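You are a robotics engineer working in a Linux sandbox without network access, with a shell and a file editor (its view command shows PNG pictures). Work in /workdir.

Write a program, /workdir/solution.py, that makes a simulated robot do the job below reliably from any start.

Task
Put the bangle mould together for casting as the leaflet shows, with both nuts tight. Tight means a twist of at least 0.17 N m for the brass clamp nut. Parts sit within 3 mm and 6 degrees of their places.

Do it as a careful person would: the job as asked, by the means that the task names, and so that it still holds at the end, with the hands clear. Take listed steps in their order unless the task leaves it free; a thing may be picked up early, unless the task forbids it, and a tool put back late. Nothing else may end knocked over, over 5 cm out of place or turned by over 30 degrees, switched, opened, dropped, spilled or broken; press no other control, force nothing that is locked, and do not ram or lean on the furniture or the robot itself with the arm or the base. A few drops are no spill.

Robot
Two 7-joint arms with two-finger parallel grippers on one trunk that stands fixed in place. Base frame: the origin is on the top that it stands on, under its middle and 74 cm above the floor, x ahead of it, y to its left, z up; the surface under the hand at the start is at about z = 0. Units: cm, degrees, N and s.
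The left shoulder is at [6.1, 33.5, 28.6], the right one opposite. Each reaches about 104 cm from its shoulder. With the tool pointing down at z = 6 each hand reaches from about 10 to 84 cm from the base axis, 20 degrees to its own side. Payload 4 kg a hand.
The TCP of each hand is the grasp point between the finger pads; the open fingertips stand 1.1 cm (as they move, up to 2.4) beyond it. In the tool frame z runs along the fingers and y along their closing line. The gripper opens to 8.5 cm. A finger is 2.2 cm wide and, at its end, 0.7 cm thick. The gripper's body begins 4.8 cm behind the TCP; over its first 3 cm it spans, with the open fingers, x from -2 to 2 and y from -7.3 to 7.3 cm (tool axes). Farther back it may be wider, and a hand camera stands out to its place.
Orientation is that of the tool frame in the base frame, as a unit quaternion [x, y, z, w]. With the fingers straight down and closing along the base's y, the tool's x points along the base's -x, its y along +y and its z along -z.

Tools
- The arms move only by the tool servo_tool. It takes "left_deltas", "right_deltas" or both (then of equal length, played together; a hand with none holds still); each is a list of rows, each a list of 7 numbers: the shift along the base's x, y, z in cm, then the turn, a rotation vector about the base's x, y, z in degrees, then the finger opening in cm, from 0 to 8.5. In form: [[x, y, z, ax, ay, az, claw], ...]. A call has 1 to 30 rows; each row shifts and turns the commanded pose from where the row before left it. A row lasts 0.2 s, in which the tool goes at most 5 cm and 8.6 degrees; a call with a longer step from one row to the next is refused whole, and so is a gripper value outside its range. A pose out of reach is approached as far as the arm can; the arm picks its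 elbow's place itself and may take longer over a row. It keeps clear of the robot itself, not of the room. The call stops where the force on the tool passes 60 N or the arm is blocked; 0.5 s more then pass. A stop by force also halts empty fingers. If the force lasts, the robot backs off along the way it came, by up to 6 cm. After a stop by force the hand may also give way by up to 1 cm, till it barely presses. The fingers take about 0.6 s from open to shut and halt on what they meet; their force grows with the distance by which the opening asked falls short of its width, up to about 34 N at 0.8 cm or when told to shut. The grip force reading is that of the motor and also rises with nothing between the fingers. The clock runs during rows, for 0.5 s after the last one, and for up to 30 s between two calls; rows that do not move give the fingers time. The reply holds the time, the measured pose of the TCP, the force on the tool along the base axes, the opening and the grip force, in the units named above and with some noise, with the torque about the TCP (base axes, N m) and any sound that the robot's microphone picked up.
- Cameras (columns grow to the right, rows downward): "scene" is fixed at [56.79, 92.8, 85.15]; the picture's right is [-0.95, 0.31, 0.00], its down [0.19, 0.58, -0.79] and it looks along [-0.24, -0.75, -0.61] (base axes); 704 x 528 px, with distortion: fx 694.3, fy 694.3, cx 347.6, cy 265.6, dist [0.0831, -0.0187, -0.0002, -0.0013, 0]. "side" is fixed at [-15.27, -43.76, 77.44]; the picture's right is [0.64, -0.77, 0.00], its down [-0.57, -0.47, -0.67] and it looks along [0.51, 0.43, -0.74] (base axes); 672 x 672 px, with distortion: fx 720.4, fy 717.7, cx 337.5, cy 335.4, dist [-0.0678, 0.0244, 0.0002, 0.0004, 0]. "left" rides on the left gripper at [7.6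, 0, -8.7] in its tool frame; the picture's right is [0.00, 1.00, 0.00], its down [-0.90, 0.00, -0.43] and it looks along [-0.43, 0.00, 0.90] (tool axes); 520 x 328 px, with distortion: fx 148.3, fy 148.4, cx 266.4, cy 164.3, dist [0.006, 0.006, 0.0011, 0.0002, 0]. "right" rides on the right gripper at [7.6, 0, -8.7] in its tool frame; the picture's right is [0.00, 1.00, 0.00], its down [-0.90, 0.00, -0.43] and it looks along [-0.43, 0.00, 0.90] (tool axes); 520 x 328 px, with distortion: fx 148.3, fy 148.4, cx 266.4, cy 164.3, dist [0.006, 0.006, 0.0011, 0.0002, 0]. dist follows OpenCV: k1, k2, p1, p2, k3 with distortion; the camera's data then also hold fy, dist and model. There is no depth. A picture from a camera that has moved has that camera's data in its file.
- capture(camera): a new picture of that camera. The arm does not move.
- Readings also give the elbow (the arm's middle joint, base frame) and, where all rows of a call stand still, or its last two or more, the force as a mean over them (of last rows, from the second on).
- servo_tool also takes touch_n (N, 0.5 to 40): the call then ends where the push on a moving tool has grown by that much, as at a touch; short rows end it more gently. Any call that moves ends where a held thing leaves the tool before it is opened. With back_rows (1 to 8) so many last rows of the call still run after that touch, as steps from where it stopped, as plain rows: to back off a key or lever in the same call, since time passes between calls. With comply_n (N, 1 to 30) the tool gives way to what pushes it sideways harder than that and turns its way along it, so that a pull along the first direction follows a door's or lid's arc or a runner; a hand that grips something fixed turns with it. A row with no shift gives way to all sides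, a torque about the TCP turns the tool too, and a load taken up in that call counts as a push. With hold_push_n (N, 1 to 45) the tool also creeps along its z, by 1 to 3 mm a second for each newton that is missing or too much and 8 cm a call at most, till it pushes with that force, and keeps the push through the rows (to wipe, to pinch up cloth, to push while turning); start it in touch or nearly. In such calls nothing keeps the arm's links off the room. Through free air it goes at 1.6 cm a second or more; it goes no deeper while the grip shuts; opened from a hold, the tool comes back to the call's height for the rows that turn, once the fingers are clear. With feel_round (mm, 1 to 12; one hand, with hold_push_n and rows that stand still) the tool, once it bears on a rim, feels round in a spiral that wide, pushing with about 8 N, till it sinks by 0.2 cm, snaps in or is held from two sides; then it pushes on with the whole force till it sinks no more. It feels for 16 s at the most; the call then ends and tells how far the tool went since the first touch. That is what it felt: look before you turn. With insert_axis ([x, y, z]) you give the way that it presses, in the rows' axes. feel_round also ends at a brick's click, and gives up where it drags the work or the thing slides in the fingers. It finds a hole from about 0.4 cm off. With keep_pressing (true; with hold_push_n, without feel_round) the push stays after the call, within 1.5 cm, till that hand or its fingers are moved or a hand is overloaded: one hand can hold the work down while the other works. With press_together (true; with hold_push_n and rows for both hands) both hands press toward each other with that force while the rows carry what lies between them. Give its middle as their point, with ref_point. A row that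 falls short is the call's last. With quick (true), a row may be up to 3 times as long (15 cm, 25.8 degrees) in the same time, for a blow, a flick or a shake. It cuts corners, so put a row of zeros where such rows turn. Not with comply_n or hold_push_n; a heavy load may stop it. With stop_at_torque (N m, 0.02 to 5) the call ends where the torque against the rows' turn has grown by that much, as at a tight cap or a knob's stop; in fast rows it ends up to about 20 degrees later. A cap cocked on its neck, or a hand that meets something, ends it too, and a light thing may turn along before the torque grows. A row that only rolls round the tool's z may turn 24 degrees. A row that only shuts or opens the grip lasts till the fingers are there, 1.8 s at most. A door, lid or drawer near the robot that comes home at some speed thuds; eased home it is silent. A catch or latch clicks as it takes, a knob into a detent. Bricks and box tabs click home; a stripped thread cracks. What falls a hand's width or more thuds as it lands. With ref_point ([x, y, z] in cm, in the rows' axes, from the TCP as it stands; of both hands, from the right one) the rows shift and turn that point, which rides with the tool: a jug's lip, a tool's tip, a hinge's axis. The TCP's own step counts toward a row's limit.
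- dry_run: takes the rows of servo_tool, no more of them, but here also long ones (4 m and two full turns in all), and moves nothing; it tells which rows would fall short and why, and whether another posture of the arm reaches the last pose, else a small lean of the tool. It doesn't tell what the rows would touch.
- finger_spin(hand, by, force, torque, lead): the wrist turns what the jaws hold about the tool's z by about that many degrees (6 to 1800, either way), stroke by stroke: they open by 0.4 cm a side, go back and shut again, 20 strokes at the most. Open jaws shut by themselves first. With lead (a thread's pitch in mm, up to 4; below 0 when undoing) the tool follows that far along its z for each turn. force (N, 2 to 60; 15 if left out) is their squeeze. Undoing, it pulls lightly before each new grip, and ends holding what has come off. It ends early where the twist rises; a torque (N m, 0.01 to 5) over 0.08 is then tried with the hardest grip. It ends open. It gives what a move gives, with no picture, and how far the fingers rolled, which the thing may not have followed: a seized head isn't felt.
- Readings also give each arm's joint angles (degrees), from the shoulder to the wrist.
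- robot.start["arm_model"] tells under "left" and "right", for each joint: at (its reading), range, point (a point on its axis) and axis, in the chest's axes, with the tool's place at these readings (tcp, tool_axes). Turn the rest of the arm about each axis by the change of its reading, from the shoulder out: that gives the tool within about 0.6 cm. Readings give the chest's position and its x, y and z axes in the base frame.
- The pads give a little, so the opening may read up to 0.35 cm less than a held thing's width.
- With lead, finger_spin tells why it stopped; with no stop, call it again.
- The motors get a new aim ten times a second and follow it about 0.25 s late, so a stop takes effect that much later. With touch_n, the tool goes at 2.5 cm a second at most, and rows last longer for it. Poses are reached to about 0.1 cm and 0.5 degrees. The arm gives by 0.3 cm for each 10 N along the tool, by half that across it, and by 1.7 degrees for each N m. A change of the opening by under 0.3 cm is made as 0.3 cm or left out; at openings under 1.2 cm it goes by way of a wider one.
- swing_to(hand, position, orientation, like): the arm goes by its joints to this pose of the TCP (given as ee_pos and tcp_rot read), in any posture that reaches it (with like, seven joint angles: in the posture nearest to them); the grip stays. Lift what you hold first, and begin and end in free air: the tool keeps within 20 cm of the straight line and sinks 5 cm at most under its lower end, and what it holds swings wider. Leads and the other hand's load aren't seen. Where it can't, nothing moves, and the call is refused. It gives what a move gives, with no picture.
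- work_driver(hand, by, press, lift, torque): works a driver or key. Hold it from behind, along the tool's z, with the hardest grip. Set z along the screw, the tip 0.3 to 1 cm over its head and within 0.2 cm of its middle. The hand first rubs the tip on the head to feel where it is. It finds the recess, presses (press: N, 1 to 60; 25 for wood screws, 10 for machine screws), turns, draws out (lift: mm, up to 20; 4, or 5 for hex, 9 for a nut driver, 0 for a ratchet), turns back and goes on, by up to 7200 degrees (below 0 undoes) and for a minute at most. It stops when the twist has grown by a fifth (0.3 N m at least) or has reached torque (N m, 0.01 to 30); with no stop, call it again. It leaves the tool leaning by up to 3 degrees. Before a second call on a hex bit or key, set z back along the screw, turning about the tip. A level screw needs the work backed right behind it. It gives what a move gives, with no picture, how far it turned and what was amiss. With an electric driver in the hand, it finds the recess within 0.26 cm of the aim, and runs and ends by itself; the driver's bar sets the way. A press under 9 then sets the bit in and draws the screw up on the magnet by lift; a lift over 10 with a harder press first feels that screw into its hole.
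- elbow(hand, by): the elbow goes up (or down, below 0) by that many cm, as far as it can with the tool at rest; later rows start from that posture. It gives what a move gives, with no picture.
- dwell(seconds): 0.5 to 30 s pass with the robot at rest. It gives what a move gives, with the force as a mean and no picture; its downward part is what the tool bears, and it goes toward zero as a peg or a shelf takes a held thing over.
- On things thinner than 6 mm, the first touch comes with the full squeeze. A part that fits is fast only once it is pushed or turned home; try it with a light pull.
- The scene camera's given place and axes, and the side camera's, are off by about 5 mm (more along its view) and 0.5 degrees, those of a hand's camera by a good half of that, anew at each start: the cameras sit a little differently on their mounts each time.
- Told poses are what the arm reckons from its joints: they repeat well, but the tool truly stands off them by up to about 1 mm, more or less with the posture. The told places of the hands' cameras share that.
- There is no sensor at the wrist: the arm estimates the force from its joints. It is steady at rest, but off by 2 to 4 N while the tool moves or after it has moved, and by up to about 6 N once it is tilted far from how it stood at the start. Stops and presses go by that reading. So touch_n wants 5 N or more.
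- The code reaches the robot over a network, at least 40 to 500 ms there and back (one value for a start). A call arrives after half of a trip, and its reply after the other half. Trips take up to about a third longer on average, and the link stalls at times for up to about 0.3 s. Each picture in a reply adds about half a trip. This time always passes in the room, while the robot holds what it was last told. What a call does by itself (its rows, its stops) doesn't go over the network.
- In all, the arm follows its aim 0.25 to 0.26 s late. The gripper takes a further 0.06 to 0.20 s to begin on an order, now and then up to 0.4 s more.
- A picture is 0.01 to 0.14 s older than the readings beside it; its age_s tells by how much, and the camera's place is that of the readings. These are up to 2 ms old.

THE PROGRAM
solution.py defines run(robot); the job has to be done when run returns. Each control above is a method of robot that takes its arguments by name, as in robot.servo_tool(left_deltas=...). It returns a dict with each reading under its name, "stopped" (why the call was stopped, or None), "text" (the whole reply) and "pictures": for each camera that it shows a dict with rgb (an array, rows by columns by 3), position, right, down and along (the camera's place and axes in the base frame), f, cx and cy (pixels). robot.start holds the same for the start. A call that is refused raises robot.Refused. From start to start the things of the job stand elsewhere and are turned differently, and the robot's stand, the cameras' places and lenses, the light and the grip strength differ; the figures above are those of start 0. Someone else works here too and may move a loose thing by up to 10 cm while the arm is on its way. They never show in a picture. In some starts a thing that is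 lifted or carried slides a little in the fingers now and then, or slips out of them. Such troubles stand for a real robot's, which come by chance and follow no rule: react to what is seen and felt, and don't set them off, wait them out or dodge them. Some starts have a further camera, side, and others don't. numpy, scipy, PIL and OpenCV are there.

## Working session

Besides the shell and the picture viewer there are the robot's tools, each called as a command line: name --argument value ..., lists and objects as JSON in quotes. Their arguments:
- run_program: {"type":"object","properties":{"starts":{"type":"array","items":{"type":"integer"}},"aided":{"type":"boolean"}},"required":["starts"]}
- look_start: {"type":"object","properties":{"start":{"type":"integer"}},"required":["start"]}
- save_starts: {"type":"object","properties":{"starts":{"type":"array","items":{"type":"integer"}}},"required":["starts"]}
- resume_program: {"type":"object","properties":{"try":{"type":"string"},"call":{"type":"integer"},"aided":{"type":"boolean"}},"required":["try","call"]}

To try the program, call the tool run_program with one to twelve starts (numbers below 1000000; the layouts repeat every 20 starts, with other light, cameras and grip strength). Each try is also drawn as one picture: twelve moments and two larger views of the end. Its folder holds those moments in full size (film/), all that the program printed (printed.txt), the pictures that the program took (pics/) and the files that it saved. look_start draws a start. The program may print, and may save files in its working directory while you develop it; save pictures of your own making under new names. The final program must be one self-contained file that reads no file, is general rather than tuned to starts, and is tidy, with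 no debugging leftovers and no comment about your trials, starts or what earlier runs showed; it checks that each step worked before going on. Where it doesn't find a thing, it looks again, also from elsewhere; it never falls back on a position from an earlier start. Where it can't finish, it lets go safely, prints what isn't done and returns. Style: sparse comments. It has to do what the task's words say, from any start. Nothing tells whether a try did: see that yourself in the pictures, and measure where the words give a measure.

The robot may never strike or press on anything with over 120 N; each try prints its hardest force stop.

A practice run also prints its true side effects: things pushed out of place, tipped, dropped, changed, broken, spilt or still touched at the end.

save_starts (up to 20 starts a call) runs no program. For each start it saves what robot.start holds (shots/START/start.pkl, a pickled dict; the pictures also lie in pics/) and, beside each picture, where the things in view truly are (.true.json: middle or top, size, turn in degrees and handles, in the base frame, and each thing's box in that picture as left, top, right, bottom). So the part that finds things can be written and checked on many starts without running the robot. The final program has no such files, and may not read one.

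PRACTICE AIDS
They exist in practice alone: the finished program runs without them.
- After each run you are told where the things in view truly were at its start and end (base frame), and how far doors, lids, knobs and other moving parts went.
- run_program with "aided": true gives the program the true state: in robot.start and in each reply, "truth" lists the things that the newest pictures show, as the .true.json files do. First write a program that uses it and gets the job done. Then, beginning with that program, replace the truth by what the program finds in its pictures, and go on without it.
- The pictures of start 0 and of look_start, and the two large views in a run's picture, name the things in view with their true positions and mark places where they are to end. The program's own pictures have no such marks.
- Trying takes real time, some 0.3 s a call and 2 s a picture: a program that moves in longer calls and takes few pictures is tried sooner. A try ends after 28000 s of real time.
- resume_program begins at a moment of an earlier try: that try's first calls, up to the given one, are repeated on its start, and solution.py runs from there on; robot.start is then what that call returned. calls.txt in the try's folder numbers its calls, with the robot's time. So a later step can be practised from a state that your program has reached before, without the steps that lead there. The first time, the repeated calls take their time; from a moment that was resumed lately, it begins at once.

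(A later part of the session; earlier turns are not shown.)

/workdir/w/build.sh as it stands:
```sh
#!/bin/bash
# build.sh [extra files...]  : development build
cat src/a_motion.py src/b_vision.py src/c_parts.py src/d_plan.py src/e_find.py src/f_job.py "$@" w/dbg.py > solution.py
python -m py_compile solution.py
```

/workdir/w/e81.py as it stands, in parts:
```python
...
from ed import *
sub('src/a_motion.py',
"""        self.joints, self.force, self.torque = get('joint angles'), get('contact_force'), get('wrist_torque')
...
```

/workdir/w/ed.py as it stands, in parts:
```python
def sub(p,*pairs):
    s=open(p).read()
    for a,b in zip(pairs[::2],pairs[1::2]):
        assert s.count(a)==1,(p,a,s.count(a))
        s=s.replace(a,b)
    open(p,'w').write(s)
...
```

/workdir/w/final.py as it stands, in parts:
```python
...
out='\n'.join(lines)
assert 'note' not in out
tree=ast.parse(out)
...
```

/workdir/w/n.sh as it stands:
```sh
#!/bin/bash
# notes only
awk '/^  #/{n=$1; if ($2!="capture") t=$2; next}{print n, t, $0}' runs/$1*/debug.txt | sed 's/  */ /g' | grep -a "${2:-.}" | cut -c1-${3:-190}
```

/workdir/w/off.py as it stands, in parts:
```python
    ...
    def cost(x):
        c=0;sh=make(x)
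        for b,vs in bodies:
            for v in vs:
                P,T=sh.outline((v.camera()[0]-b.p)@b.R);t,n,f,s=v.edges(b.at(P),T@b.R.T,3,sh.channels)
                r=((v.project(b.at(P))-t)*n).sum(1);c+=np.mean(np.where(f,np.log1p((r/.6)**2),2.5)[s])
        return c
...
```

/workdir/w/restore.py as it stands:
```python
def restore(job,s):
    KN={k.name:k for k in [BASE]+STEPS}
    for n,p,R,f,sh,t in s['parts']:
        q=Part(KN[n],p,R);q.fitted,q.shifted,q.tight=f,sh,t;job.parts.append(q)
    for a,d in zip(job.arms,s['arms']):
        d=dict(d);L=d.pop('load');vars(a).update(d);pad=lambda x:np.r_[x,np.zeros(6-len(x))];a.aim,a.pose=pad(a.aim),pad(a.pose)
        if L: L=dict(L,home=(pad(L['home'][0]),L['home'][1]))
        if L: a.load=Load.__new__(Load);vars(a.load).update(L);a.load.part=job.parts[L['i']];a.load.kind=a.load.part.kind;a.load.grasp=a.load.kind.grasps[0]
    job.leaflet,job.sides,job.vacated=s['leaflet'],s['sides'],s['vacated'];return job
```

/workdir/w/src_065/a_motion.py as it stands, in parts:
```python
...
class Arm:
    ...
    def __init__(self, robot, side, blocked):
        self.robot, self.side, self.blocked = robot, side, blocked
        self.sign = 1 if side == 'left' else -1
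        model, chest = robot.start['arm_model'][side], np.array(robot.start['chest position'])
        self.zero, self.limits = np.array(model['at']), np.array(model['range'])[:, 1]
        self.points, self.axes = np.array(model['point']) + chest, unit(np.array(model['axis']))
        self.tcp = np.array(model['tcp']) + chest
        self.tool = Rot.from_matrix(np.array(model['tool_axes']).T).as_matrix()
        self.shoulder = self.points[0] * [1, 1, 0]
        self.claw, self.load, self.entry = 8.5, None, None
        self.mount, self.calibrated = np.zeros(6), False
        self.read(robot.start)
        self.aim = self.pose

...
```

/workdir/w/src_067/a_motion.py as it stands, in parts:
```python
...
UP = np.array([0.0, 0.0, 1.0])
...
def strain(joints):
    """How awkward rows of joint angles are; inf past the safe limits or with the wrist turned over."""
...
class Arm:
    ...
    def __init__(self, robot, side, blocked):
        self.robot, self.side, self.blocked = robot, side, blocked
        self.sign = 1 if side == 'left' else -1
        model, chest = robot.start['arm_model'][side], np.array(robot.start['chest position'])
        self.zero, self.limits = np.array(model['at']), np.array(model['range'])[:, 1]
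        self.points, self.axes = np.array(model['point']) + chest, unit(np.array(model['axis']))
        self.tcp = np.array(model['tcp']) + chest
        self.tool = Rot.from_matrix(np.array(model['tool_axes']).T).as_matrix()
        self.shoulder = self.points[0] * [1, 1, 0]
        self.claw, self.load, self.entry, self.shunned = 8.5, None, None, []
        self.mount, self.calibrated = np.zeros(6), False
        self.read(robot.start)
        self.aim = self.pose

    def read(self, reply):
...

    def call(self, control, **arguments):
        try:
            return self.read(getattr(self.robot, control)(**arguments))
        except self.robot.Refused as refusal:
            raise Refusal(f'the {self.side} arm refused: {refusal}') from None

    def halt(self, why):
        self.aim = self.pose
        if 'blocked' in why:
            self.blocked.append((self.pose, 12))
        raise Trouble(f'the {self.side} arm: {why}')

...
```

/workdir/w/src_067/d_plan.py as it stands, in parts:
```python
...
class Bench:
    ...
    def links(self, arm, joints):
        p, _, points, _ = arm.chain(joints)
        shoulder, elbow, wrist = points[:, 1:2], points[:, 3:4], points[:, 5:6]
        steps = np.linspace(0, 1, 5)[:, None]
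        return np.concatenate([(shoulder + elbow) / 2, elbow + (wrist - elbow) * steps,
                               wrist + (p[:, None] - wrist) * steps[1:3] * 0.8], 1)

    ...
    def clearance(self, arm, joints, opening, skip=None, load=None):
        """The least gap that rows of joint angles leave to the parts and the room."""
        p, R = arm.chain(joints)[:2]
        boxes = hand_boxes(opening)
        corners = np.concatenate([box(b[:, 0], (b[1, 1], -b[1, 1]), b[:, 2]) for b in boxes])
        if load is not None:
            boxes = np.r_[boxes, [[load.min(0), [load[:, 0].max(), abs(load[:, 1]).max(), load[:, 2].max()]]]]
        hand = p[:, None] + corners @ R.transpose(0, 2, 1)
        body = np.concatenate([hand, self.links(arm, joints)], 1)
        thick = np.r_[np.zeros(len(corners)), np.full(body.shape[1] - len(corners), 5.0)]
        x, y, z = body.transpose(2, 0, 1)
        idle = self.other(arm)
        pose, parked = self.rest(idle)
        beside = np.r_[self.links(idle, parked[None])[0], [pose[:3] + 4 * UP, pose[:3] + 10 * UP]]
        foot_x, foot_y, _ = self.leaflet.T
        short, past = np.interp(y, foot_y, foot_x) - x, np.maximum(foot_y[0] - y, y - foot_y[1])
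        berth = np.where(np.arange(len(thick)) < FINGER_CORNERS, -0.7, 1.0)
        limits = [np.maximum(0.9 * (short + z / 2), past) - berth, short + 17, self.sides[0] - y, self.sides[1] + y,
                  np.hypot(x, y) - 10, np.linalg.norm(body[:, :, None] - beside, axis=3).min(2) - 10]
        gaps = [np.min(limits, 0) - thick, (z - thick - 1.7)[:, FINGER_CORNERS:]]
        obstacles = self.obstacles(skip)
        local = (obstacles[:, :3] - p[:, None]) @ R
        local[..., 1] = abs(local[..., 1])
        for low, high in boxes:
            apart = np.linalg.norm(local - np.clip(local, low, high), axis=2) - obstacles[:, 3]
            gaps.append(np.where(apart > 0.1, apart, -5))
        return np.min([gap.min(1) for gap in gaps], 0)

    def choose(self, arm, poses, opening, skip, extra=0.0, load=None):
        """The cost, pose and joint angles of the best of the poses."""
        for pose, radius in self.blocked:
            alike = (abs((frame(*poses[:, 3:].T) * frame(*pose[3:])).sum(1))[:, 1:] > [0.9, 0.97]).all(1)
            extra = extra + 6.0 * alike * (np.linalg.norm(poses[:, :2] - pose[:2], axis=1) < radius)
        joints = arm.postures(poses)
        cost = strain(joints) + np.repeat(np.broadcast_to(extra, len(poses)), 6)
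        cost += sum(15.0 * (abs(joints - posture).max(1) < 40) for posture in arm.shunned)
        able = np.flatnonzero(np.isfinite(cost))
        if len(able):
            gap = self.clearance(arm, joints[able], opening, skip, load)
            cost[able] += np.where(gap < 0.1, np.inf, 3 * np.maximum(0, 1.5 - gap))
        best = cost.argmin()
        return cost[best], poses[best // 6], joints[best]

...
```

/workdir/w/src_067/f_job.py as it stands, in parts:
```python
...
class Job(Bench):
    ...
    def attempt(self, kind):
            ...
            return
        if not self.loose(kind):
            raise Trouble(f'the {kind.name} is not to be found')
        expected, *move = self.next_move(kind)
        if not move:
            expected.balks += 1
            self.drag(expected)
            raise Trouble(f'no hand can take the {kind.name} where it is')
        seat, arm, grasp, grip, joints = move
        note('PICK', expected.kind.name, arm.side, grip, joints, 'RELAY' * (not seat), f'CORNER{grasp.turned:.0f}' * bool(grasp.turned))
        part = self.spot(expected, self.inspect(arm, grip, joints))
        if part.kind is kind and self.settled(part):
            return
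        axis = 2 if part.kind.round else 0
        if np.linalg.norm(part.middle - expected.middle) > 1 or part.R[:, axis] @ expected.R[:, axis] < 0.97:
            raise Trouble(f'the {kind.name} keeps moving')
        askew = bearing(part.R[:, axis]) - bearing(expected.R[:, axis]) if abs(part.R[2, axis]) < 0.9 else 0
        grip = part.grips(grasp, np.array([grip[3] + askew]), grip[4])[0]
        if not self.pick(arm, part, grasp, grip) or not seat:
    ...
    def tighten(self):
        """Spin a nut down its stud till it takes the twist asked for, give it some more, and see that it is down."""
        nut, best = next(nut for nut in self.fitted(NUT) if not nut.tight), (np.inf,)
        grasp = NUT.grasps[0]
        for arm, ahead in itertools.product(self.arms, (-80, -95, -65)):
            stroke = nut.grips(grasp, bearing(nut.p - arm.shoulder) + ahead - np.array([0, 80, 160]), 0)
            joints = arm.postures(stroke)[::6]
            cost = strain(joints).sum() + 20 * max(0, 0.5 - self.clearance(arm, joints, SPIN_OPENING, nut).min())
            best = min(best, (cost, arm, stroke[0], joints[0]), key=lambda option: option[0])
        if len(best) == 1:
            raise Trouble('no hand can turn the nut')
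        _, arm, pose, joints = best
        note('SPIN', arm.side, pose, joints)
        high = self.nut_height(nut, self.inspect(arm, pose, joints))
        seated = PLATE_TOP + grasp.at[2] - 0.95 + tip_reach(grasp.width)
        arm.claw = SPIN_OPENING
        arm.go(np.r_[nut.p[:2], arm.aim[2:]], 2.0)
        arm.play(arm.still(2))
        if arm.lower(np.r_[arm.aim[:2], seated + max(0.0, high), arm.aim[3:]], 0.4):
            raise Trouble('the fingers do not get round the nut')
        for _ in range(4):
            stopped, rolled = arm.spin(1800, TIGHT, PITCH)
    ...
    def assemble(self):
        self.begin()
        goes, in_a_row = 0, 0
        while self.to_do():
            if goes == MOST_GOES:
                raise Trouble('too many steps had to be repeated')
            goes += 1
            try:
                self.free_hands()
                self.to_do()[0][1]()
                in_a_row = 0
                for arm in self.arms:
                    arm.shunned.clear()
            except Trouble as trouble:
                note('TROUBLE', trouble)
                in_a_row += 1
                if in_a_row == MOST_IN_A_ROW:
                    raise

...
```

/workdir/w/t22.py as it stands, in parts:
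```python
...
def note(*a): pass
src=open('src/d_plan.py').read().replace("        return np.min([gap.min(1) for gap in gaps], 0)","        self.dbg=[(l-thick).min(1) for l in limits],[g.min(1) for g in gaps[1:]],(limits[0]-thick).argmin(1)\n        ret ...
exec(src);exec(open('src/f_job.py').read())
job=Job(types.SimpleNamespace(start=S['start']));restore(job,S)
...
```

View /workdir/runs/067_start264/film.png

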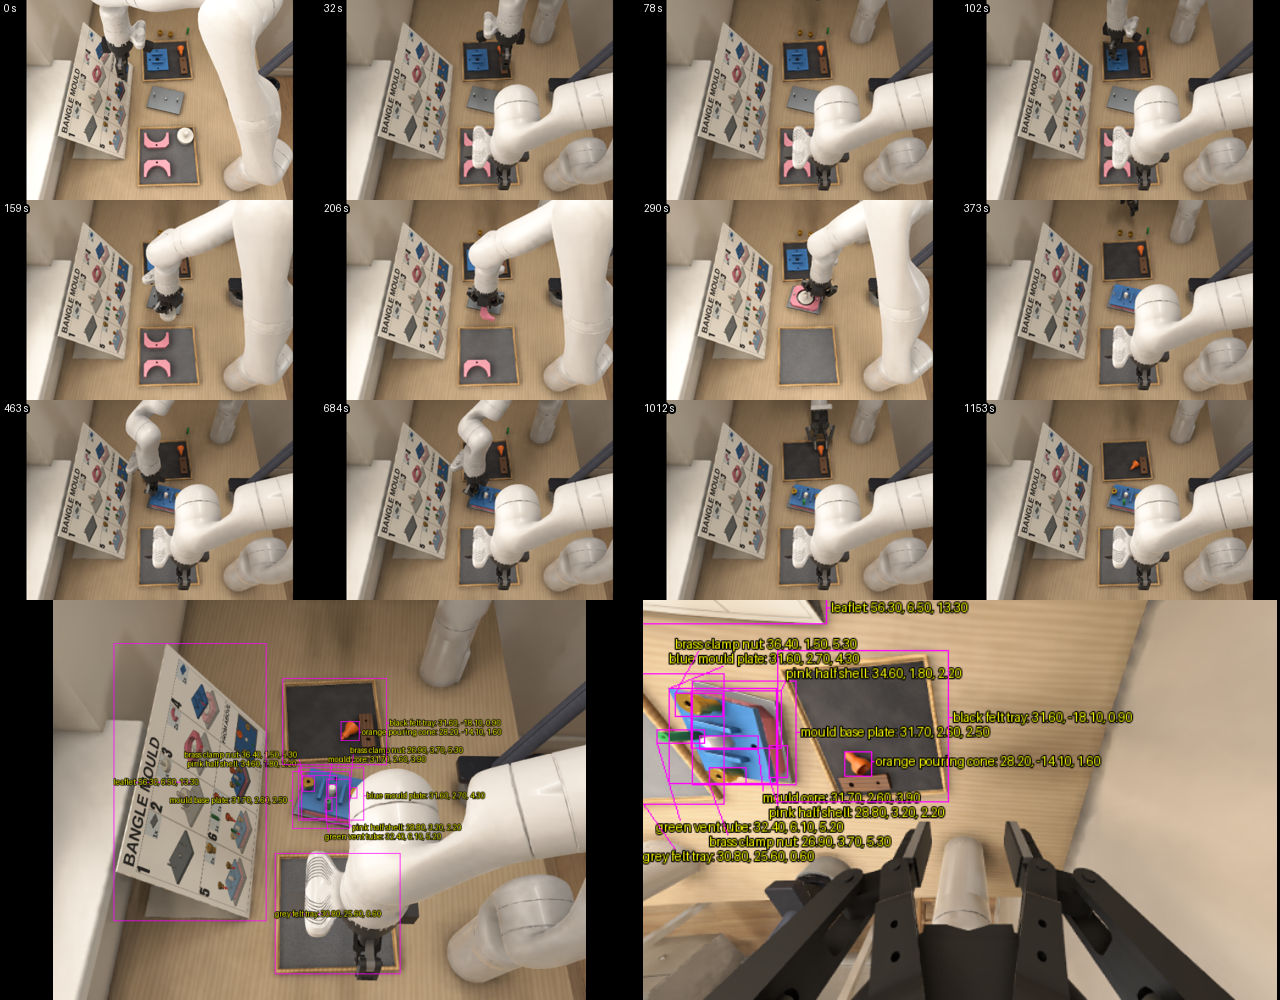

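```bash
cd /workdir && grep -h -o "out of reach, approached.*" runs/0[3-6]*/debug.txt | sed 's/[0-9.]\+/N/g' | cut -c1-140 | sort | uniq -c | sort -rn | head; grep -l "fell short" runs/0[3-6]*/debug.txt; grep -h "^TROUBLE" runs/0[4-6]*/debug.txt | sed 's/[0-9.]\+/N/g; s/\(left\|right\)/X/g' | cut -c1-110 | sort | uniq -c | sort -rn | head -50; (python w/grab.py 067_start264 382 > w/o1.txt 2>&1 &)
```

```text
     14 out of reach, approached as far as the arm can: row N (row N: the arm would meet the other arm; short by N cm and N degrees)
      1 out of reach, approached as far as the arm can: row N (row N: joint N at its end (N is at the shoulder); short by N cm and N degrees)
runs/067_start264/debug.txt
     40 TROUBLE the X arm: stopped in row N (X hand): the held thing X the tool; the commanded pose is now the measure
     32 TROUBLE the X arm: stopped (X hand): the held thing X the tool; the commanded pose is now the measured one
     28 TROUBLE the vent tube lies awkwardly
     26 TROUBLE the X arm has no clear way
     16 TROUBLE the nut lies awkwardly
     15 TROUBLE no hand can take the vent tube where it is
     14 TROUBLE the pouring cone keeps moving
     14 TROUBLE the half shell keeps moving
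     14 TROUBLE the X arm: fell short
     12 TROUBLE something is in the way of the plate
     11 TROUBLE the pouring cone lies awkwardly
     10 TROUBLE the core keeps moving
      9 TROUBLE the nut keeps moving
      8 TROUBLE the nut is not where it was
      7 TROUBLE the fingers missed the half shell
      6 TROUBLE something is in the way of the half shell
      5 TROUBLE the half shell does not go into its place
      5 TROUBLE the fingers missed the nut
      4 TROUBLE the vent tube keeps moving
      4 TROUBLE the fingers missed the core
      4 TROUBLE the X arm: stopped in row N (X hand): the arm was blocked (upper arm on something outside); the comman
      3 TROUBLE the plate lies awkwardly
      2 TROUBLE the vent tube slipped out
      2 TROUBLE the plate keeps moving
      2 TROUBLE the nut is not to be found
      2 TROUBLE the half shell lies awkwardly
      2 TROUBLE the core lies awkwardly
      2 TROUBLE no hand can take the nut where it is
      1 TROUBLE the vent tube is not to be found
      1 TROUBLE the shells stand askew
      1 TROUBLE the pouring cone does not go into its place
      1 TROUBLE the pouring cone did not stay in its place
      1 TROUBLE the plate slipped out
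      1 TROUBLE the plate is not where it was
      1 TROUBLE the nut did not stay in its place
      1 TROUBLE the mould is not to be seen
      1 TROUBLE the foot of the pouring cone is not where it should be
      1 TROUBLE the fingers missed the vent tube
      1 TROUBLE the fingers missed the pouring cone
      1 TROUBLE the core is not to be found
      1 TROUBLE something is in the way of the vent tube
      1 TROUBLE something is in the way of the nut
```

```bash
cd /workdir && python - <<'E'
exec(open('w/ed.py').read())
sub('src/a_motion.py',
"self.claw, self.load, self.entry, self.shunned = 8.5, None, None, []",
"self.claw, self.load, self.entry = 8.5, None, None\n        self.tried, self.shunned = [], []",
"""    def call(self, control, **arguments):""",
'''    def cost(self, joints):
        """The strain of rows of joint angles, and more near the postures that are shunned."""
        return strain(joints) + sum(15.0 * (abs(joints - posture).max(1) < 40) for posture in self.shunned)

    def venture(self, joints):
        """Count a try from this posture; the third since a step last worked has it shunned."""
        self.tried.append(joints)
        if sum(abs(joints - posture).max() < 5 for posture in self.tried) > 2:
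            self.shunned.append(joints)

    def call(self, control, **arguments):''',
"""        if 'blocked' in why:
""","""        if 'held thing' not in why:
            self.shunned.append(self.joints)
        if 'blocked' in why:
""")
sub('src/d_plan.py',
"""        cost = strain(joints) + np.repeat(np.broadcast_to(extra, len(poses)), 6)
        cost += sum(15.0 * (abs(joints - posture).max(1) < 40) for posture in arm.shunned)
""","""        cost = arm.cost(joints) + np.repeat(np.broadcast_to(extra, len(poses)), 6)
""",
"""        beside = np.r_[self.links(idle, parked[None])[0], [pose[:3] + 4 * UP, pose[:3] + 10 * UP]]
""","""        beside = np.r_[self.links(idle, parked[None])[0], pose[:3] + np.outer([4, 10], UP),
                       idle.shoulder + np.outer([17, 29], UP)]
""")
sub('src/f_job.py',
"""                    arm.shunned.clear()""","""                    arm.tried, arm.shunned = [], []""",
"""        seat, arm, grasp, grip, joints = move
""","""        seat, arm, grasp, grip, joints = move
        arm.venture(joints)
""",
"""            cost = strain(joints).sum() + 20""","""            cost = arm.cost(joints).sum() + 20""",
"""        _, arm, pose, joints = best
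""","""        _, arm, pose, joints = best
        arm.venture(joints)
""")
E
grep -h -o "held thing left the tool.*" runs/06*/debug.txt | cut -c1-60 | sort | uniq -c | sort -rn | head -3
sleep 100; cat w/o1.txt; export OMP_NUM_THREADS=1 OPENBLAS_NUM_THREADS=1; python w/t20.py 2>&1 | tail -20
```

```text
     18 held thing left the tool; the commanded pose is now the meas
stopped 383 Done('end')
0 core l15 | half l0 | half l0 | plat r0 | nut r0 | nut r5 | vent r15 | pour r0
1 core l10 | half l0 | half l0 | plat r0 | nut r15 | nut r15 | vent r0 | pour r0
2 core l25 | half l15 | half l5 | plat r0 | nut r5 | nut r20 | vent r15 | pour r5
3 core l0 | half l0 | half l0 | plat r0 | nut r0 | nut r10 | vent r-40 | pour r0
4 core l5 | half l0 | half l0 | plat r0 | nut r0 | nut r5 | vent r20 | pour r-20
5 core l25 | half l5 | half l5 | plat r0 | nut r0 | nut r0 | vent r0 | pour r10
6 core l5 | half l0 | half l0 | plat r0 | nut r0 | nut r0 | vent r5 | pour r0
7 core l0 | half l0 | half l0 | plat r0 | nut r0 | nut r0 | vent r0 | pour r0
8 core l0 | half l0 | half l0 | plat r0 | nut r0 | nut r10 | vent r0 | pour r0
9 core l25 | half l5 | half l5 | plat r0 | nut r10 | nut r20 | vent r0 | pour r0
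10 core l20 | half l0 | half l5 | plat r0 | nut r10 | nut r20 | vent r25 | pour r0
11 core l25 | half l5 | half l5 | plat r0 | nut r0 | nut r15 | vent r-40 | pour r30
12 core l25 | half l0 | half l5 | plat r0 | nut r0 | nut r5 | vent r5 | pour r30
13 core l0 | half l0 | half l0 | plat r0 | nut r10 | nut r20 | vent r0 | pour r10
14 core l10 | half l0 | half l0 | plat r0 | nut r10 | nut r10 | vent r0 | pour r-35
15 core l15 | half l0 | half l5 | plat r5 | nut r15 | nut r20 | vent r0 | pour r10
16 core l0 | half l0 | half l0 | plat r0 | nut r0 | nut r20 | vent r10 | pour r0
17 core l15 | half l0 | half l0 | plat r0 | nut r0 | nut r15 | vent r0 | pour r10
18 core l20 | half l0 | half l5 | plat r0 | nut r15 | nut r25 | vent r10 | pour r10
19 core l25 | half l5 | half l15 | plat r0 | nut r0 | nut r15 | vent r10 | pour r10
```

```bash
cd /workdir && cp w/res.py w/res264.py && w/build.sh w/res264.py
```

```text
(no output)
```

resume_program --try "067_start264" --call 382

```text
start 264: the program ran to its end; ended at 1323 s after 112 calls; force stops 0; side effects: none; picture: runs/068_start264/film.png
truly, at the start (base frame, cm): mould base plate middle [31.7, 2.5, 2.5], turned -13.0 degrees; mould core middle [24.0, 18.4, 3.2], turned -37.0 degrees; pink half shell middle [34.6, 30.9, 1.5], turned -87.0 degrees; pink half shell middle [35.1, 20.5, 1.5], turned 93.0 degrees; blue mould plate middle [35.6, -17.8, 1.6], turned -85.0 degrees; orange pouring cone middle [24.9, -22.5, 1.6], turned 17.0 degrees; green vent tube middle [21.5, -34.0, 2.0], turned -166.0 degrees; brass clamp nut middle [34.6, -33.2, 1.3], turned -25.0 degrees; brass clamp nut middle [29.6, -32.3, 1.3], turned -16.0 degrees; leaflet middle [56.3, 6.5, 13.3], turned -90.0 degrees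; black felt tray middle [31.6, -18.1, 0.9], turned -85.0 degrees; grey felt tray middle [30.8, 25.6, 0.6], turned -87.0 degrees
truly, at the end (base frame, cm): mould base plate middle [31.7, 2.6, 2.5], turned -13.0 degrees; mould core middle [31.7, 2.6, 3.9], turned -37.0 degrees; pink half shell middle [28.8, 3.2, 2.2], turned 167.0 degrees; pink half shell middle [34.6, 1.8, 2.2], turned -13.0 degrees; blue mould plate middle [31.6, 2.7, 4.3], turned 167.0 degrees; orange pouring cone middle [30.8, -0.7, 5.3], turned -158.0 degrees; green vent tube middle [32.4, 6.1, 5.2], turned -89.0 degrees; brass clamp nut middle [26.9, 3.7, 5.3], turned 83.0 degrees; brass clamp nut middle [36.4, 1.5, 5.3], turned -58.0 degrees; grey felt tray middle [30.8, 25.6, 0.6], turned -87.0 degrees; black felt tray middle [31.6, -18.2, 0.9], turned -86.0 degrees; leaflet middle [56.3, 6.5, 13.3], turned -90.0 degrees
The mould is put together and both nuts are tight.
```

```bash
cd /workdir && w/s.sh 068_start264 | cut -c1-400; grep -c . runs/068_start264/debug.txt; grep -E "PICK|TROUBLE|REFUSED|short|gauge|CHANGED" runs/068_start264/debug.txt | cut -c1-220
```

```text
#6 !the pouring cone keeps moving 
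#6 1070.3 pouring cone r 28,-19 y345 l-50 RELAY #24 !the right arm: stopped (right hand): the held thing left the t 
#40 1160.2 pouring cone r 30,-26 y330 l-50 RELAY #61 !the pouring cone lies awkwardly 
#61 1227.8 pouring cone r 37,-19 y-60 l-30 #69 !the pouring cone keeps moving 
#69 1243.5 pouring cone r 36,-19 y-64 l-40 G:-0.01 L:-0.0 
#105 1302.4 REVIEW
169
PICK pouring cone right [  27.27  -15.07    3.2  -131.02    0.      0.  ] [ 39.85  30.31   0.   137.58  -0.    12.12   9.13] RELAY 
TROUBLE the pouring cone keeps moving
PICK pouring cone right [ 28.37 -18.61   3.04 345.   -50.     0.  ] [ -6.04  59.52 -25.   102.63  -2.28  65.58 150.53] RELAY 
TROUBLE the right arm: stopped (right hand): the held thing left the tool; the commanded pose is now the measured one
PICK pouring cone right [ 30.42 -26.35   3.   330.   -50.     0.  ] [-23.14  59.22 -25.   104.18  -0.89  65.09 151.3 ] RELAY 
TROUBLE the pouring cone lies awkwardly
PICK pouring cone right [ 36.52 -19.38   3.48 -59.77 -30.     0.  ] [  0.18  41.71   0.   119.15 -39.75  42.61 155.21]  
TROUBLE the pouring cone keeps moving
PICK pouring cone right [ 35.89 -19.26   3.44 -63.85 -40.    -0.  ] [-23.75  50.32 -25.   117.41 -24.25  39.07 141.8 ]  
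   gauge -0.01
```

```bash
cd /workdir && python - <<'E'
s=open('w/final.py').read()
if 'as trouble:\\n' not in s:
    s=s.replace("assert 'note' not in out","out=out.replace('except Trouble as trouble:\\n                in_a_row','except Trouble:\\n                in_a_row')\nassert 'note' not in out")
open('w/final.py','w').write(s)
E
python w/final.py && python -m py_compile solution.py && grep -n "#" solution.py; grep -n "print\|open(\|import " solution.py; sed -n 338,700p solution.py
```

```text
1813 lines; longest [(120, 614), (120, 510), (120, 464), (119, 1606), (119, 1479), (119, 1265), (118, 1587), (118, 638), (118, 389), (118, 146), (117, 1703), (117, 1108), (117, 1026), (117, 661)]
unused def run
unused arg outline eye
23:# ---------------------------------------------------------------- geometry
79:# ---------------------------------------------------------------- arms
241:# ---------------------------------------------------------------- cameras
353:# ---------------------------------------------------------------- shapes
488:# ---------------------------------------------------------------- the parts, each with its origin at its foot
710:# ---------------------------------------------------------------- getting about
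723:        # Till the room is measured, the arms keep to a narrow space.
910:# ---------------------------------------------------------------- finding parts
1153:# ---------------------------------------------------------------- the job
1218:    # looking
1403:    # handling
2:import contextlib
3:import copy
4:import functools
5:import itertools
7:import cv2
8:import numpy as np
9:from scipy.ndimage import gaussian_filter1d
10:from scipy.spatial.transform import Rotation as Rot
1809:        print('The mould is put together and both nuts are tight.')
1811:        print(f'Stopped, as {trouble}. Not done: {", ".join(words for words, _ in job.to_do())}.')
        along = unit(self.project(points + 0.01 * tangents) - pixels)
        normals = along[:, ::-1] * [1, -1]
        offsets = np.arange(-reach - 2, reach + 2.01, 0.25)
        lines = pixels[:, None] + normals[:, None] * offsets[:, None]
        profile = np.mean([self.sample(self.rgb, lines + k * along[:, None]) for k in (-0.7, 0, 0.7)], 0)
        slope = 4 * np.linalg.norm(gaussian_filter1d(profile @ channels.T, 2.5, axis=1, order=1), axis=2)
        open_ = self.sample(self.clear, lines) > 0.99
        peak = (slope >= np.roll(slope, 1, 1)) & (slope > np.roll(slope, -1, 1)) & (abs(offsets) <= reach) & open_
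        row, best = np.arange(len(pixels)), (peak * slope * np.exp(-(offsets / reach) ** 2)).argmax(1)
        before, top, after = slope[row, best - 1], slope[row, best], slope[row, best + 1]
        shift = offsets[best] + 0.125 * (before - after) / np.minimum(before - 2 * top + after, -1e-6)
        seen = self.sample(self.clear, pixels) > 0.99
        return pixels + normals * shift[:, None], normals, seen & peak[row, best] & (top > 4), seen


# ---------------------------------------------------------------- shapes

def line(a, b, trim=0.25):
    a, b = np.array(a, float), np.array(b, float)
    length = np.linalg.norm(b - a)
    steps = np.linspace(trim, length - trim, max(2, int(length / 0.35)))
    return a + unit(b - a) * steps[:, None], np.tile(unit(b - a), (len(steps), 1))


def arc(centre, radius, count, start=0, end=360):
    angles = np.radians(start + (end - start) * (np.arange(count) + 0.5) / count)
    c, s = np.cos(angles), np.sin(angles)
    return centre + radius * np.c_[c, s, 0 * c], np.c_[-s, c, 0 * c]


def joined(curves):
    return tuple(np.concatenate(part) for part in zip(*curves))


def rectangle(a, b, z):
    corners = [(a, -b, z), (a, b, z), (-a, b, z), (-a, -b, z)]
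    return [line(corners[i - 1], corners[i], 0.4) for i in range(4)]


class Flat:
    """A part that is known by the edges of its top face."""

    def __init__(self, curves, channels=np.eye(3)):
        self.points, self.tangents = joined(curves)
        self.channels = np.array(channels, float)

    def outline(self, eye):
        return self.points, self.tangents


class Turned:
    """A part that is round about its z, from (radius, z) pairs; rings (radius, z, facing) are edges on flat faces."""

    def __init__(self, profile, rings=(), channels=np.eye(3)):
        self.channels = np.array(channels, float)
        self.radii, self.levels = np.array(profile, float).T
        self.rings, self.height = rings, self.levels[-1]

    def covers(self, eye, points, before=False):
        """Whether the sight lines through the points meet the part."""
        rays = unit(points - eye)
        span = np.hypot(self.height, 2 * self.radii.max())
        depth = np.linspace(-span, -0.15 if before else span, 160)
        path = points[:, None] + rays[:, None] * depth[:, None]
        radius = np.interp(path[..., 2], self.levels, self.radii, left=-1, right=-1)
        return (np.hypot(path[..., 0], path[..., 1]) < radius).any(1)

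    def outline(self, eye):
        curves = [arc([0, 0, z], r, int(14 + 14 * r)) for r, z in zip(self.radii, self.levels)]
        for r0, z0, r1, z1 in zip(self.radii, self.levels, self.radii[1:], self.levels[1:]):
            if z1 - z0 > 0.3:
                cosine = (r0 + (r1 - r0) * (eye[2] - z0) / (z1 - z0)) / max(np.hypot(*eye[:2]), 1e-6)
                for side in (-1, 1) if abs(cosine) < 0.98 else ():
                    out = heading(bearing(eye) + side * np.degrees(np.arccos(cosine)))
                    a, b = r0 * out + z0 * UP, r1 * out + z1 * UP
                    steps = np.linspace(0.15, 0.85, int((z1 - z0) / 0.2) + 1)[:, None]
                    curves.append((a + (b - a) * steps, np.tile(unit(b - a), (len(steps), 1))))
        points, tangents = joined(curves)
        across = 0.05 * unit(np.cross(tangents, points - eye))
        keep = ~(self.covers(eye, points + across) & self.covers(eye, points - across))
        curves = [(points[keep], tangents[keep])]
        for r, z, facing in self.rings:
            if facing * unit(eye - z * UP)[2] > 0.45:
                points, tangents = arc([0, 0, z], r, int(14 + 14 * r))
                keep = ~self.covers(eye, points + 0.02 * facing * UP, before=True)
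                curves.append((points[keep], tangents[keep]))
        return joined(curves)


class Body:
    """A shape at a pose, with the freedom (cm, degrees, along the given axes) that a fit leaves it."""

    def __init__(self, shape, p, R, freedom=(2, 2, 0, 0, 0, 20), axes=None):
        self.shape, self.p, self.R = shape, np.array(p, float), np.array(R, float)
        self.freedom, self.axes = np.array(freedom, float), np.eye(3) if axes is None else axes
        self.pivot, self.match, self.seen = np.zeros(3), 0.0, 0.0

    @property
    def yaw(self):
        return bearing(self.R[:, 0])

    def at(self, point):
        return self.p + np.asarray(point, float) @ self.R.T

    def moved(self, change):
        R = turn(self.axes @ change[3:]) @ self.R
        return self.at(self.pivot) + self.axes @ change[:3] - R @ self.pivot, R


def fit(bodies, views, reaches=(6, 4, 3, 2, 2), calibrate=False):
    """Shift the bodies (and the camera's mount) till their edges lie on those of the pictures."""
    arm = views[0].arm
    spread = np.concatenate([b.freedom for b in bodies] + [np.array([1, 1, 1, 0.5, 0.5, 0.5]) * calibrate])
    free, state, mount = np.flatnonzero(spread), np.zeros(len(spread)), arm.mount

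    def misses(state, k, view, points, targets, normals):
        p, R = bodies[k].moved(state[6 * k:6 * k + 6])
        seen_from = view.arm.mount if view.arm is not arm else mount + state[-6:]
        return ((view.project(p + points @ R.T, seen_from) - targets) * normals).sum(1)

    for reach in reaches:
        pairs, totals = [], np.zeros((len(bodies), 2))
        for k, body in enumerate(bodies):
            p, R = body.moved(state[6 * k:6 * k + 6])
            for view in views:
                points, tangents = body.shape.outline((view.camera()[0] - p) @ R)
                targets, normals, found, seen = view.edges(p + points @ R.T, tangents @ R.T, reach, body.shape.channels)
                totals[k] += seen.sum(), len(seen)
                if found.any():
                    pairs.append((k, view, points[found], targets[found], normals[found]))
        slopes = []
        for pair in pairs:
            base, slope = misses(state, *pair), np.zeros((len(pair[2]), len(state)))
            for i in free[(free // 6 == pair[0]) | (free >= len(state) - 6)]:
                slope[:, i] = (misses(state + 1e-3 * np.eye(len(state))[i], *pair) - base) / 1e-3
            slopes.append(slope[:, free])
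        for _ in range(4 if pairs else 0):
            miss, slope = np.concatenate([misses(state, *pair) for pair in pairs]), np.concatenate(slopes)
            weight = 2 / (1 + (miss / max(0.35, reach / 5)) ** 2)
            state[free] -= np.linalg.solve(slope.T @ (slope * weight[:, None]) + np.diag(spread[free] ** -2.0),
                                           slope.T @ (weight * miss) + state[free] / spread[free] ** 2)
        arm.mount = mount + state[-6:]
    hits = np.zeros(len(bodies))
    for pair in pairs:
        hits[pair[0]] += np.exp(-0.5 * (misses(state, *pair) / 0.6) ** 2).sum()
    for k, body in enumerate(bodies):
        body.p, body.R = body.moved(state[6 * k:6 * k + 6])
        body.match, body.seen = hits[k] / max(totals[k, 0], 8), totals[k, 0] / totals[k, 1]


# ---------------------------------------------------------------- the parts, each with its origin at its foot

STUD, STUD_TOP, BASE_TOP, PLATE_TOP = 4.9, 5.0, 1.2, 4.0
VENT_PORT, CONE_PORT = np.array([0, -3.43, 0.8]), np.array([0, 3.45, 0.8])


def drum(radius, low, high, x=0.0):
    levels = np.linspace(low, high, int((high - low) / 0.8) + 2)
    return np.concatenate([arc([x, 0, z], radius, int(6 + 6 * radius))[0] for z in levels])


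def slab(corners, low, high):
    edge = joined([line([*a, 0], [*b, 0], 0) for a, b in zip(corners, corners[1:] + corners[:1])])[0][::2]
    edge = np.r_[edge, np.c_[corners, np.zeros(len(corners))]]
    return np.r_[edge + low * UP, edge + high * UP]


def block(x0, x1, y0, y1, low, high):
    return slab([(x0, y0), (x1, y0), (x1, y1), (x0, y1)], low, high)


class Grasp:
    """Where the fingers take a part: the point on its top, the width, the depth, and the closing line's turn from x."""

    def __init__(self, at, width, depth, turned=0.0, slack=1.2, aside=0.0):
        self.at, self.width, self.depth, self.turned = np.array(at, float), width, depth, turned
        self.pinch, self.opening = self.at - depth / 2 * UP, width + slack
        self.aside, self.endwise = aside, turned == 90


class Kind:
    """A kind of part: its colour, its edges, its bulk as convex pieces, and its grasps, the best first."""

    def __init__(self, name, colour, shape, bulk, *grasps):
        self.name, self.colour, self.shape, self.bulk, self.grasps = name, colour, shape, bulk, grasps
        self.points = np.concatenate(bulk)
        self.middle, self.big = self.points.mean(0), np.ptp(self.points[:, 1]) > 5
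        self.round = isinstance(shape, Turned)

    @property
    def period(self):
        """After how many degrees the outline repeats."""
        return 360 if self is SHELL else 180

    def skewed(self):
        """Grasps for shifting a round part that lies on its side; the jaws turn it square as they shut."""
        best, skews = self.grasps[0], (-20, 20, -35, 35, -50, 50)
        return tuple(Grasp(best.at, best.width, best.depth, skew, 1.2 + abs(skew) / 14) for skew in skews)

    def endwise(self):
        """Grasps by both ends, with the edges of the pads, for one that has rolled against something."""
        length = self.shape.height
        return tuple(Grasp(length * UP, length, length, 90, 2.0, aside) for aside in (0.8, -0.8))


SHELL_SIDE = [(0, 3.77), (0, 4.7), (4.4, 4.7), (5.8, 3.3), (5.8, 0)]

BASE = Kind('base', lambda v: (v.blue > -0.06) & (abs(v.red) < 0.15),
            Flat(rectangle(7, 5.2, 1.05), channels=[[1, 0, -1]]),
            [block(-7, 7, -5.2, 5.2, 0, BASE_TOP)] + [drum(0.25, BASE_TOP, STUD_TOP, s * STUD) for s in (-1, 1)])
CORE = Kind('core', lambda v: (v.light > 1) & (v.blue > -0.12) & (abs(v.red) < 0.1),
            Turned([(3.12, 0), (3.12, 2), (0.76, 2.001), (0.76, 5.15), (0.65, 5.3)],
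                   [(3.12, 2, 1), (3.12, 0, -1), (0.6, 0, -1)]),
            [np.r_[drum(3.15, 0, 2), drum(2, 2, 2)], drum(0.78, 2, 5.3)], Grasp((0, 0, 5.3), 1.55, 2.4))
CORE_RIM, CORE_TIPPED = Grasp((0, 0, 2), 6.24, 2.0), 126
SHELL = Kind('half shell', lambda v: (v.red > 0.1) & (v.blue > -0.03),
             Flat([line((a[0], s * a[1], 2), (b[0], s * b[1], 2)) for s in (-1, 1)
                   for a, b in zip(SHELL_SIDE, SHELL_SIDE[1:])]
                  + [arc([0, 0, 2], 3.77, 30, -86, 86), arc([STUD, 0, 2], 0.3, 10)]),
             [slab([(x, s * y) for x, y in piece], 0, 2) for s in (-1, 1)
              for piece in ([*SHELL_SIDE[:3], (2.3, 3)], [(2.3, 3), *SHELL_SIDE[2:], (3.77, 0)])],
             Grasp((4.7, 0, 2), 2.2, 1.15), *(Grasp((3.55, 3.55 * s, 2), 2.83, 1.15, 45 * s) for s in (-1, 1)))
PLATE = Kind('plate', lambda v: (v.red < -0.15) & (v.blue > 0.17),
             Flat(rectangle(5.8, 4.7, 0.8) + [arc([x, y, 0.8], r, 10) for x, y, r in (
                 (0, 0, 0.8), (STUD, 0, 0.3), (-STUD, 0, 0.3), (0, CONE_PORT[1], 0.36), (0, VENT_PORT[1], 0.22))]),
             [block(-5.8, 5.8, -4.7, 4.7, 0, 0.8)] + [block(x, x + 0.6, -2.3, 2.3, 0.8, 2.2) for x in (-2.5, 1.9)],
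             Grasp((0, 0, 2.2), 5.0, 1.1))
NUT = Kind('nut', lambda v: ((v.blue < np.clip(-0.2 - 2.2 * v.red, -0.6, -0.25)) & (v.red > -0.1)
                             & (v.red < 0.15 - 0.27 * v.blue)),
           Turned([(0.77, 0), (0.77, 1.42), (1.16, 1.44), (1.18, 2.5), (1.08, 2.6)],
                  [(0.3, 2.6, 1), (0.35, 0, -1), (0.77, 0, -1), (1.16, 1.44, -1)]),
           [drum(0.77, 0, 1.4), drum(1.18, 1.4, 2.6)], Grasp((0, 0, 2.6), 2.36, 1.0))
VENT = Kind('vent tube', lambda v: (v.red < -0.25) & (v.blue < -0.05),
            Turned([(0.2, 0), (0.24, 0.05), (0.24, 0.72), (0.6, 0.721), (0.6, 4)]),
            [drum(0.24, 0, 0.72), drum(0.6, 0.72, 4)], Grasp((0, 0, 4), 1.2, 1.7))
CONE = Kind('pouring cone', lambda v: (v.blue < -0.2) & (v.red > 0.42) & (v.red > 0.2 - 0.27 * v.blue),
            Turned([(0.36, 0), (0.41, 0.07), (0.41, 0.74), (0.76, 0.741), (0.76, 2), (1.51, 3.25), (1.51, 4.2)],
                   [(1.3, 4.2, 1)]),
            [drum(0.41, 0, 0.74), drum(0.76, 0.74, 2), np.r_[drum(0.76, 2, 2), drum(1.51, 3.25, 4.2)]],
            Grasp((0, 0, 4.2), 3.02, 1.4))


class Part(Body):
    def __init__(self, kind, p, R):
        super().__init__(kind.shape, p, R)
        self.kind, self.fitted, self.shifted, self.tight, self.balks = kind, kind is BASE, False, False, 0

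    @property
    def level(self):
        return self.R[2, 2] > 0.9999

    @property
    def upright(self):
        return self.R[2, 2] > 0.9

    @property
    def lying(self):
        return self.kind.round and abs(self.R[2, 2]) < 0.9

    @property
    def tipped(self):
        """Whether this is a core that lies with its rim over its stem."""
        return self.kind is CORE and self.R[2, 2] < 0.3

    @property
    def middle(self):
        return self.at(self.kind.middle)

    @property
    def heights(self):
        return self.at(self.kind.points)[:, 2]

    def hulls(self):
        return [self.at(piece) for piece in self.kind.bulk]

    def grasps(self, shifting):
        """The grasps worth trying; where a lying part balks the fingers, tries across it and by its ends take turns."""
        if self.tipped:
            return (CORE_RIM,) * shifting
        if not self.lying:
            return self.kind.grasps
        by_ends = self.kind.endwise() if abs(self.R[2, 2]) < 0.3 else ()
        if by_ends and self.balks % 4 >= 2:
            return by_ends * shifting
        return self.kind.grasps + (self.kind.skewed() + by_ends) * shifting

    def handle(self, grasp):
        """The point at which the part is taken, and how far below it the fingertips go."""
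        if self.upright or not self.kind.round:
            return self.at(grasp.at), grasp.depth
        point = self.at(grasp.pinch)
        return point, min(1.1, point[2] - self.heights.min() - 0.15)

    def grips(self, grasp, yaws, lean):
        """Tool poses that take the part between the ends of the pads; the hand rolls to suit a tilted plate."""
        point, depth = self.handle(grasp)
        rolls = np.degrees(np.arctan2(frame(yaws)[:, :, 1] @ -self.R[:, 2], self.R[2, 2])) * (self.kind is PLATE)
        side = 1.0 if lean > 0 else -1.0
        beyond = side * max(0.0, 1.1 - 1.5 * np.sin(np.radians(abs(lean)))) + grasp.aside * (abs(lean) <= 15)
        corner = point + frame(yaws, 0, rolls) @ [beyond, 0, depth]
        return pose_at(corner - frame(yaws, lean, rolls) @ [1.1 * side, 0, tip_reach(grasp.width)], yaws, lean, rolls)


class Load:
    """A part as the jaws hold and square it: its pose in the tool's axes."""

    def __init__(self, part, grasp, tool_p, tool_R):
        self.part, self.kind, self.grasp = part, part.kind, grasp
        self.sure, self.seen, self.home, self.missed = part.level or not part.kind.big, None, None, False
        self.upright, self.origin = part.upright or self.kind.big, np.r_[part.middle[:2], part.heights.min()]
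        R = tool_R.T @ part.R @ turn([0, 0, grasp.turned])
        axis, across = unit(R[:, 2] * [1, 0, 1]), np.array([0, 1.0 if R[1, 0] > 0 else -1.0, 0])
        if grasp.endwise:
            axis, across = unit(R[:, 2] * [0, 1, 0]), UP
        self.R = np.c_[across, np.cross(axis, across), axis] @ turn([0, 0, -grasp.turned])
        self.p = (part.at(grasp.pinch) - tool_p) @ tool_R * [1, 0, 1] - self.R @ grasp.pinch

    @property
    def points(self):
        return self.p + self.kind.points @ self.R.T

    @property
    def lean(self):
        """The tool's lean at which the part stands upright; one held by its ends counts as lying across the tool."""
        return 90.0 if self.grasp.endwise else np.degrees(np.arctan2(-self.R[0, 2], -self.R[2, 2]))

    @property
    def tilt(self):
        """How far from upright the part is to be put down; a nut or a core is stood up as far as it can be."""
        if self.kind is CORE:
            short = abs(self.lean - np.clip(self.lean, -55, 40))
            return short if short < 53 else CORE_TIPPED
        if self.upright or (self.kind is NUT and abs(self.lean) < 60):
            return 0
        return 90 if abs(self.lean) < 152 else 180

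    def follow(self, tool_p, tool_R):
        self.part.p, self.part.R = tool_p + tool_R @ self.p, tool_R @ self.R

    def leave(self, tool_p, tool_R):
        """Take the part to be let go here; a core that stands on the edge of its foot settles on it."""
        self.follow(tool_p, tool_R)
        part = self.part
        if self.kind is CORE and not part.tipped:
            edge = part.at(self.kind.points[part.heights.argmin()])
            part.p, part.R = edge + CORE_RIM.width / 2 * heading(bearing(part.p - edge)), np.eye(3)

    def yaw_for(self, part_yaw):
        return wrap(part_yaw + bearing(self.R[1]) - 90)

    def over(self, place, yaws):
        """The tool pose, or rows of them, that stands the part at the place."""
        return pose_at(place - frame(yaws, self.lean) @ self.p, yaws, self.lean)

    def laid(self, spot, yaws):
        """Tool poses that put the part down at the spot."""
        lean = self.lean - self.tilt * np.sign(self.lean)
        points = self.points @ frame(yaws, lean).transpose(0, 2, 1)
        return pose_at(spot - np.c_[points.mean(1)[:, :2], points[..., 2].min(1)], yaws, lean)


def hand_boxes(opening):
    """Lower and upper corners of boxes round one half of the hand, in its own axes; the pads come first."""
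```

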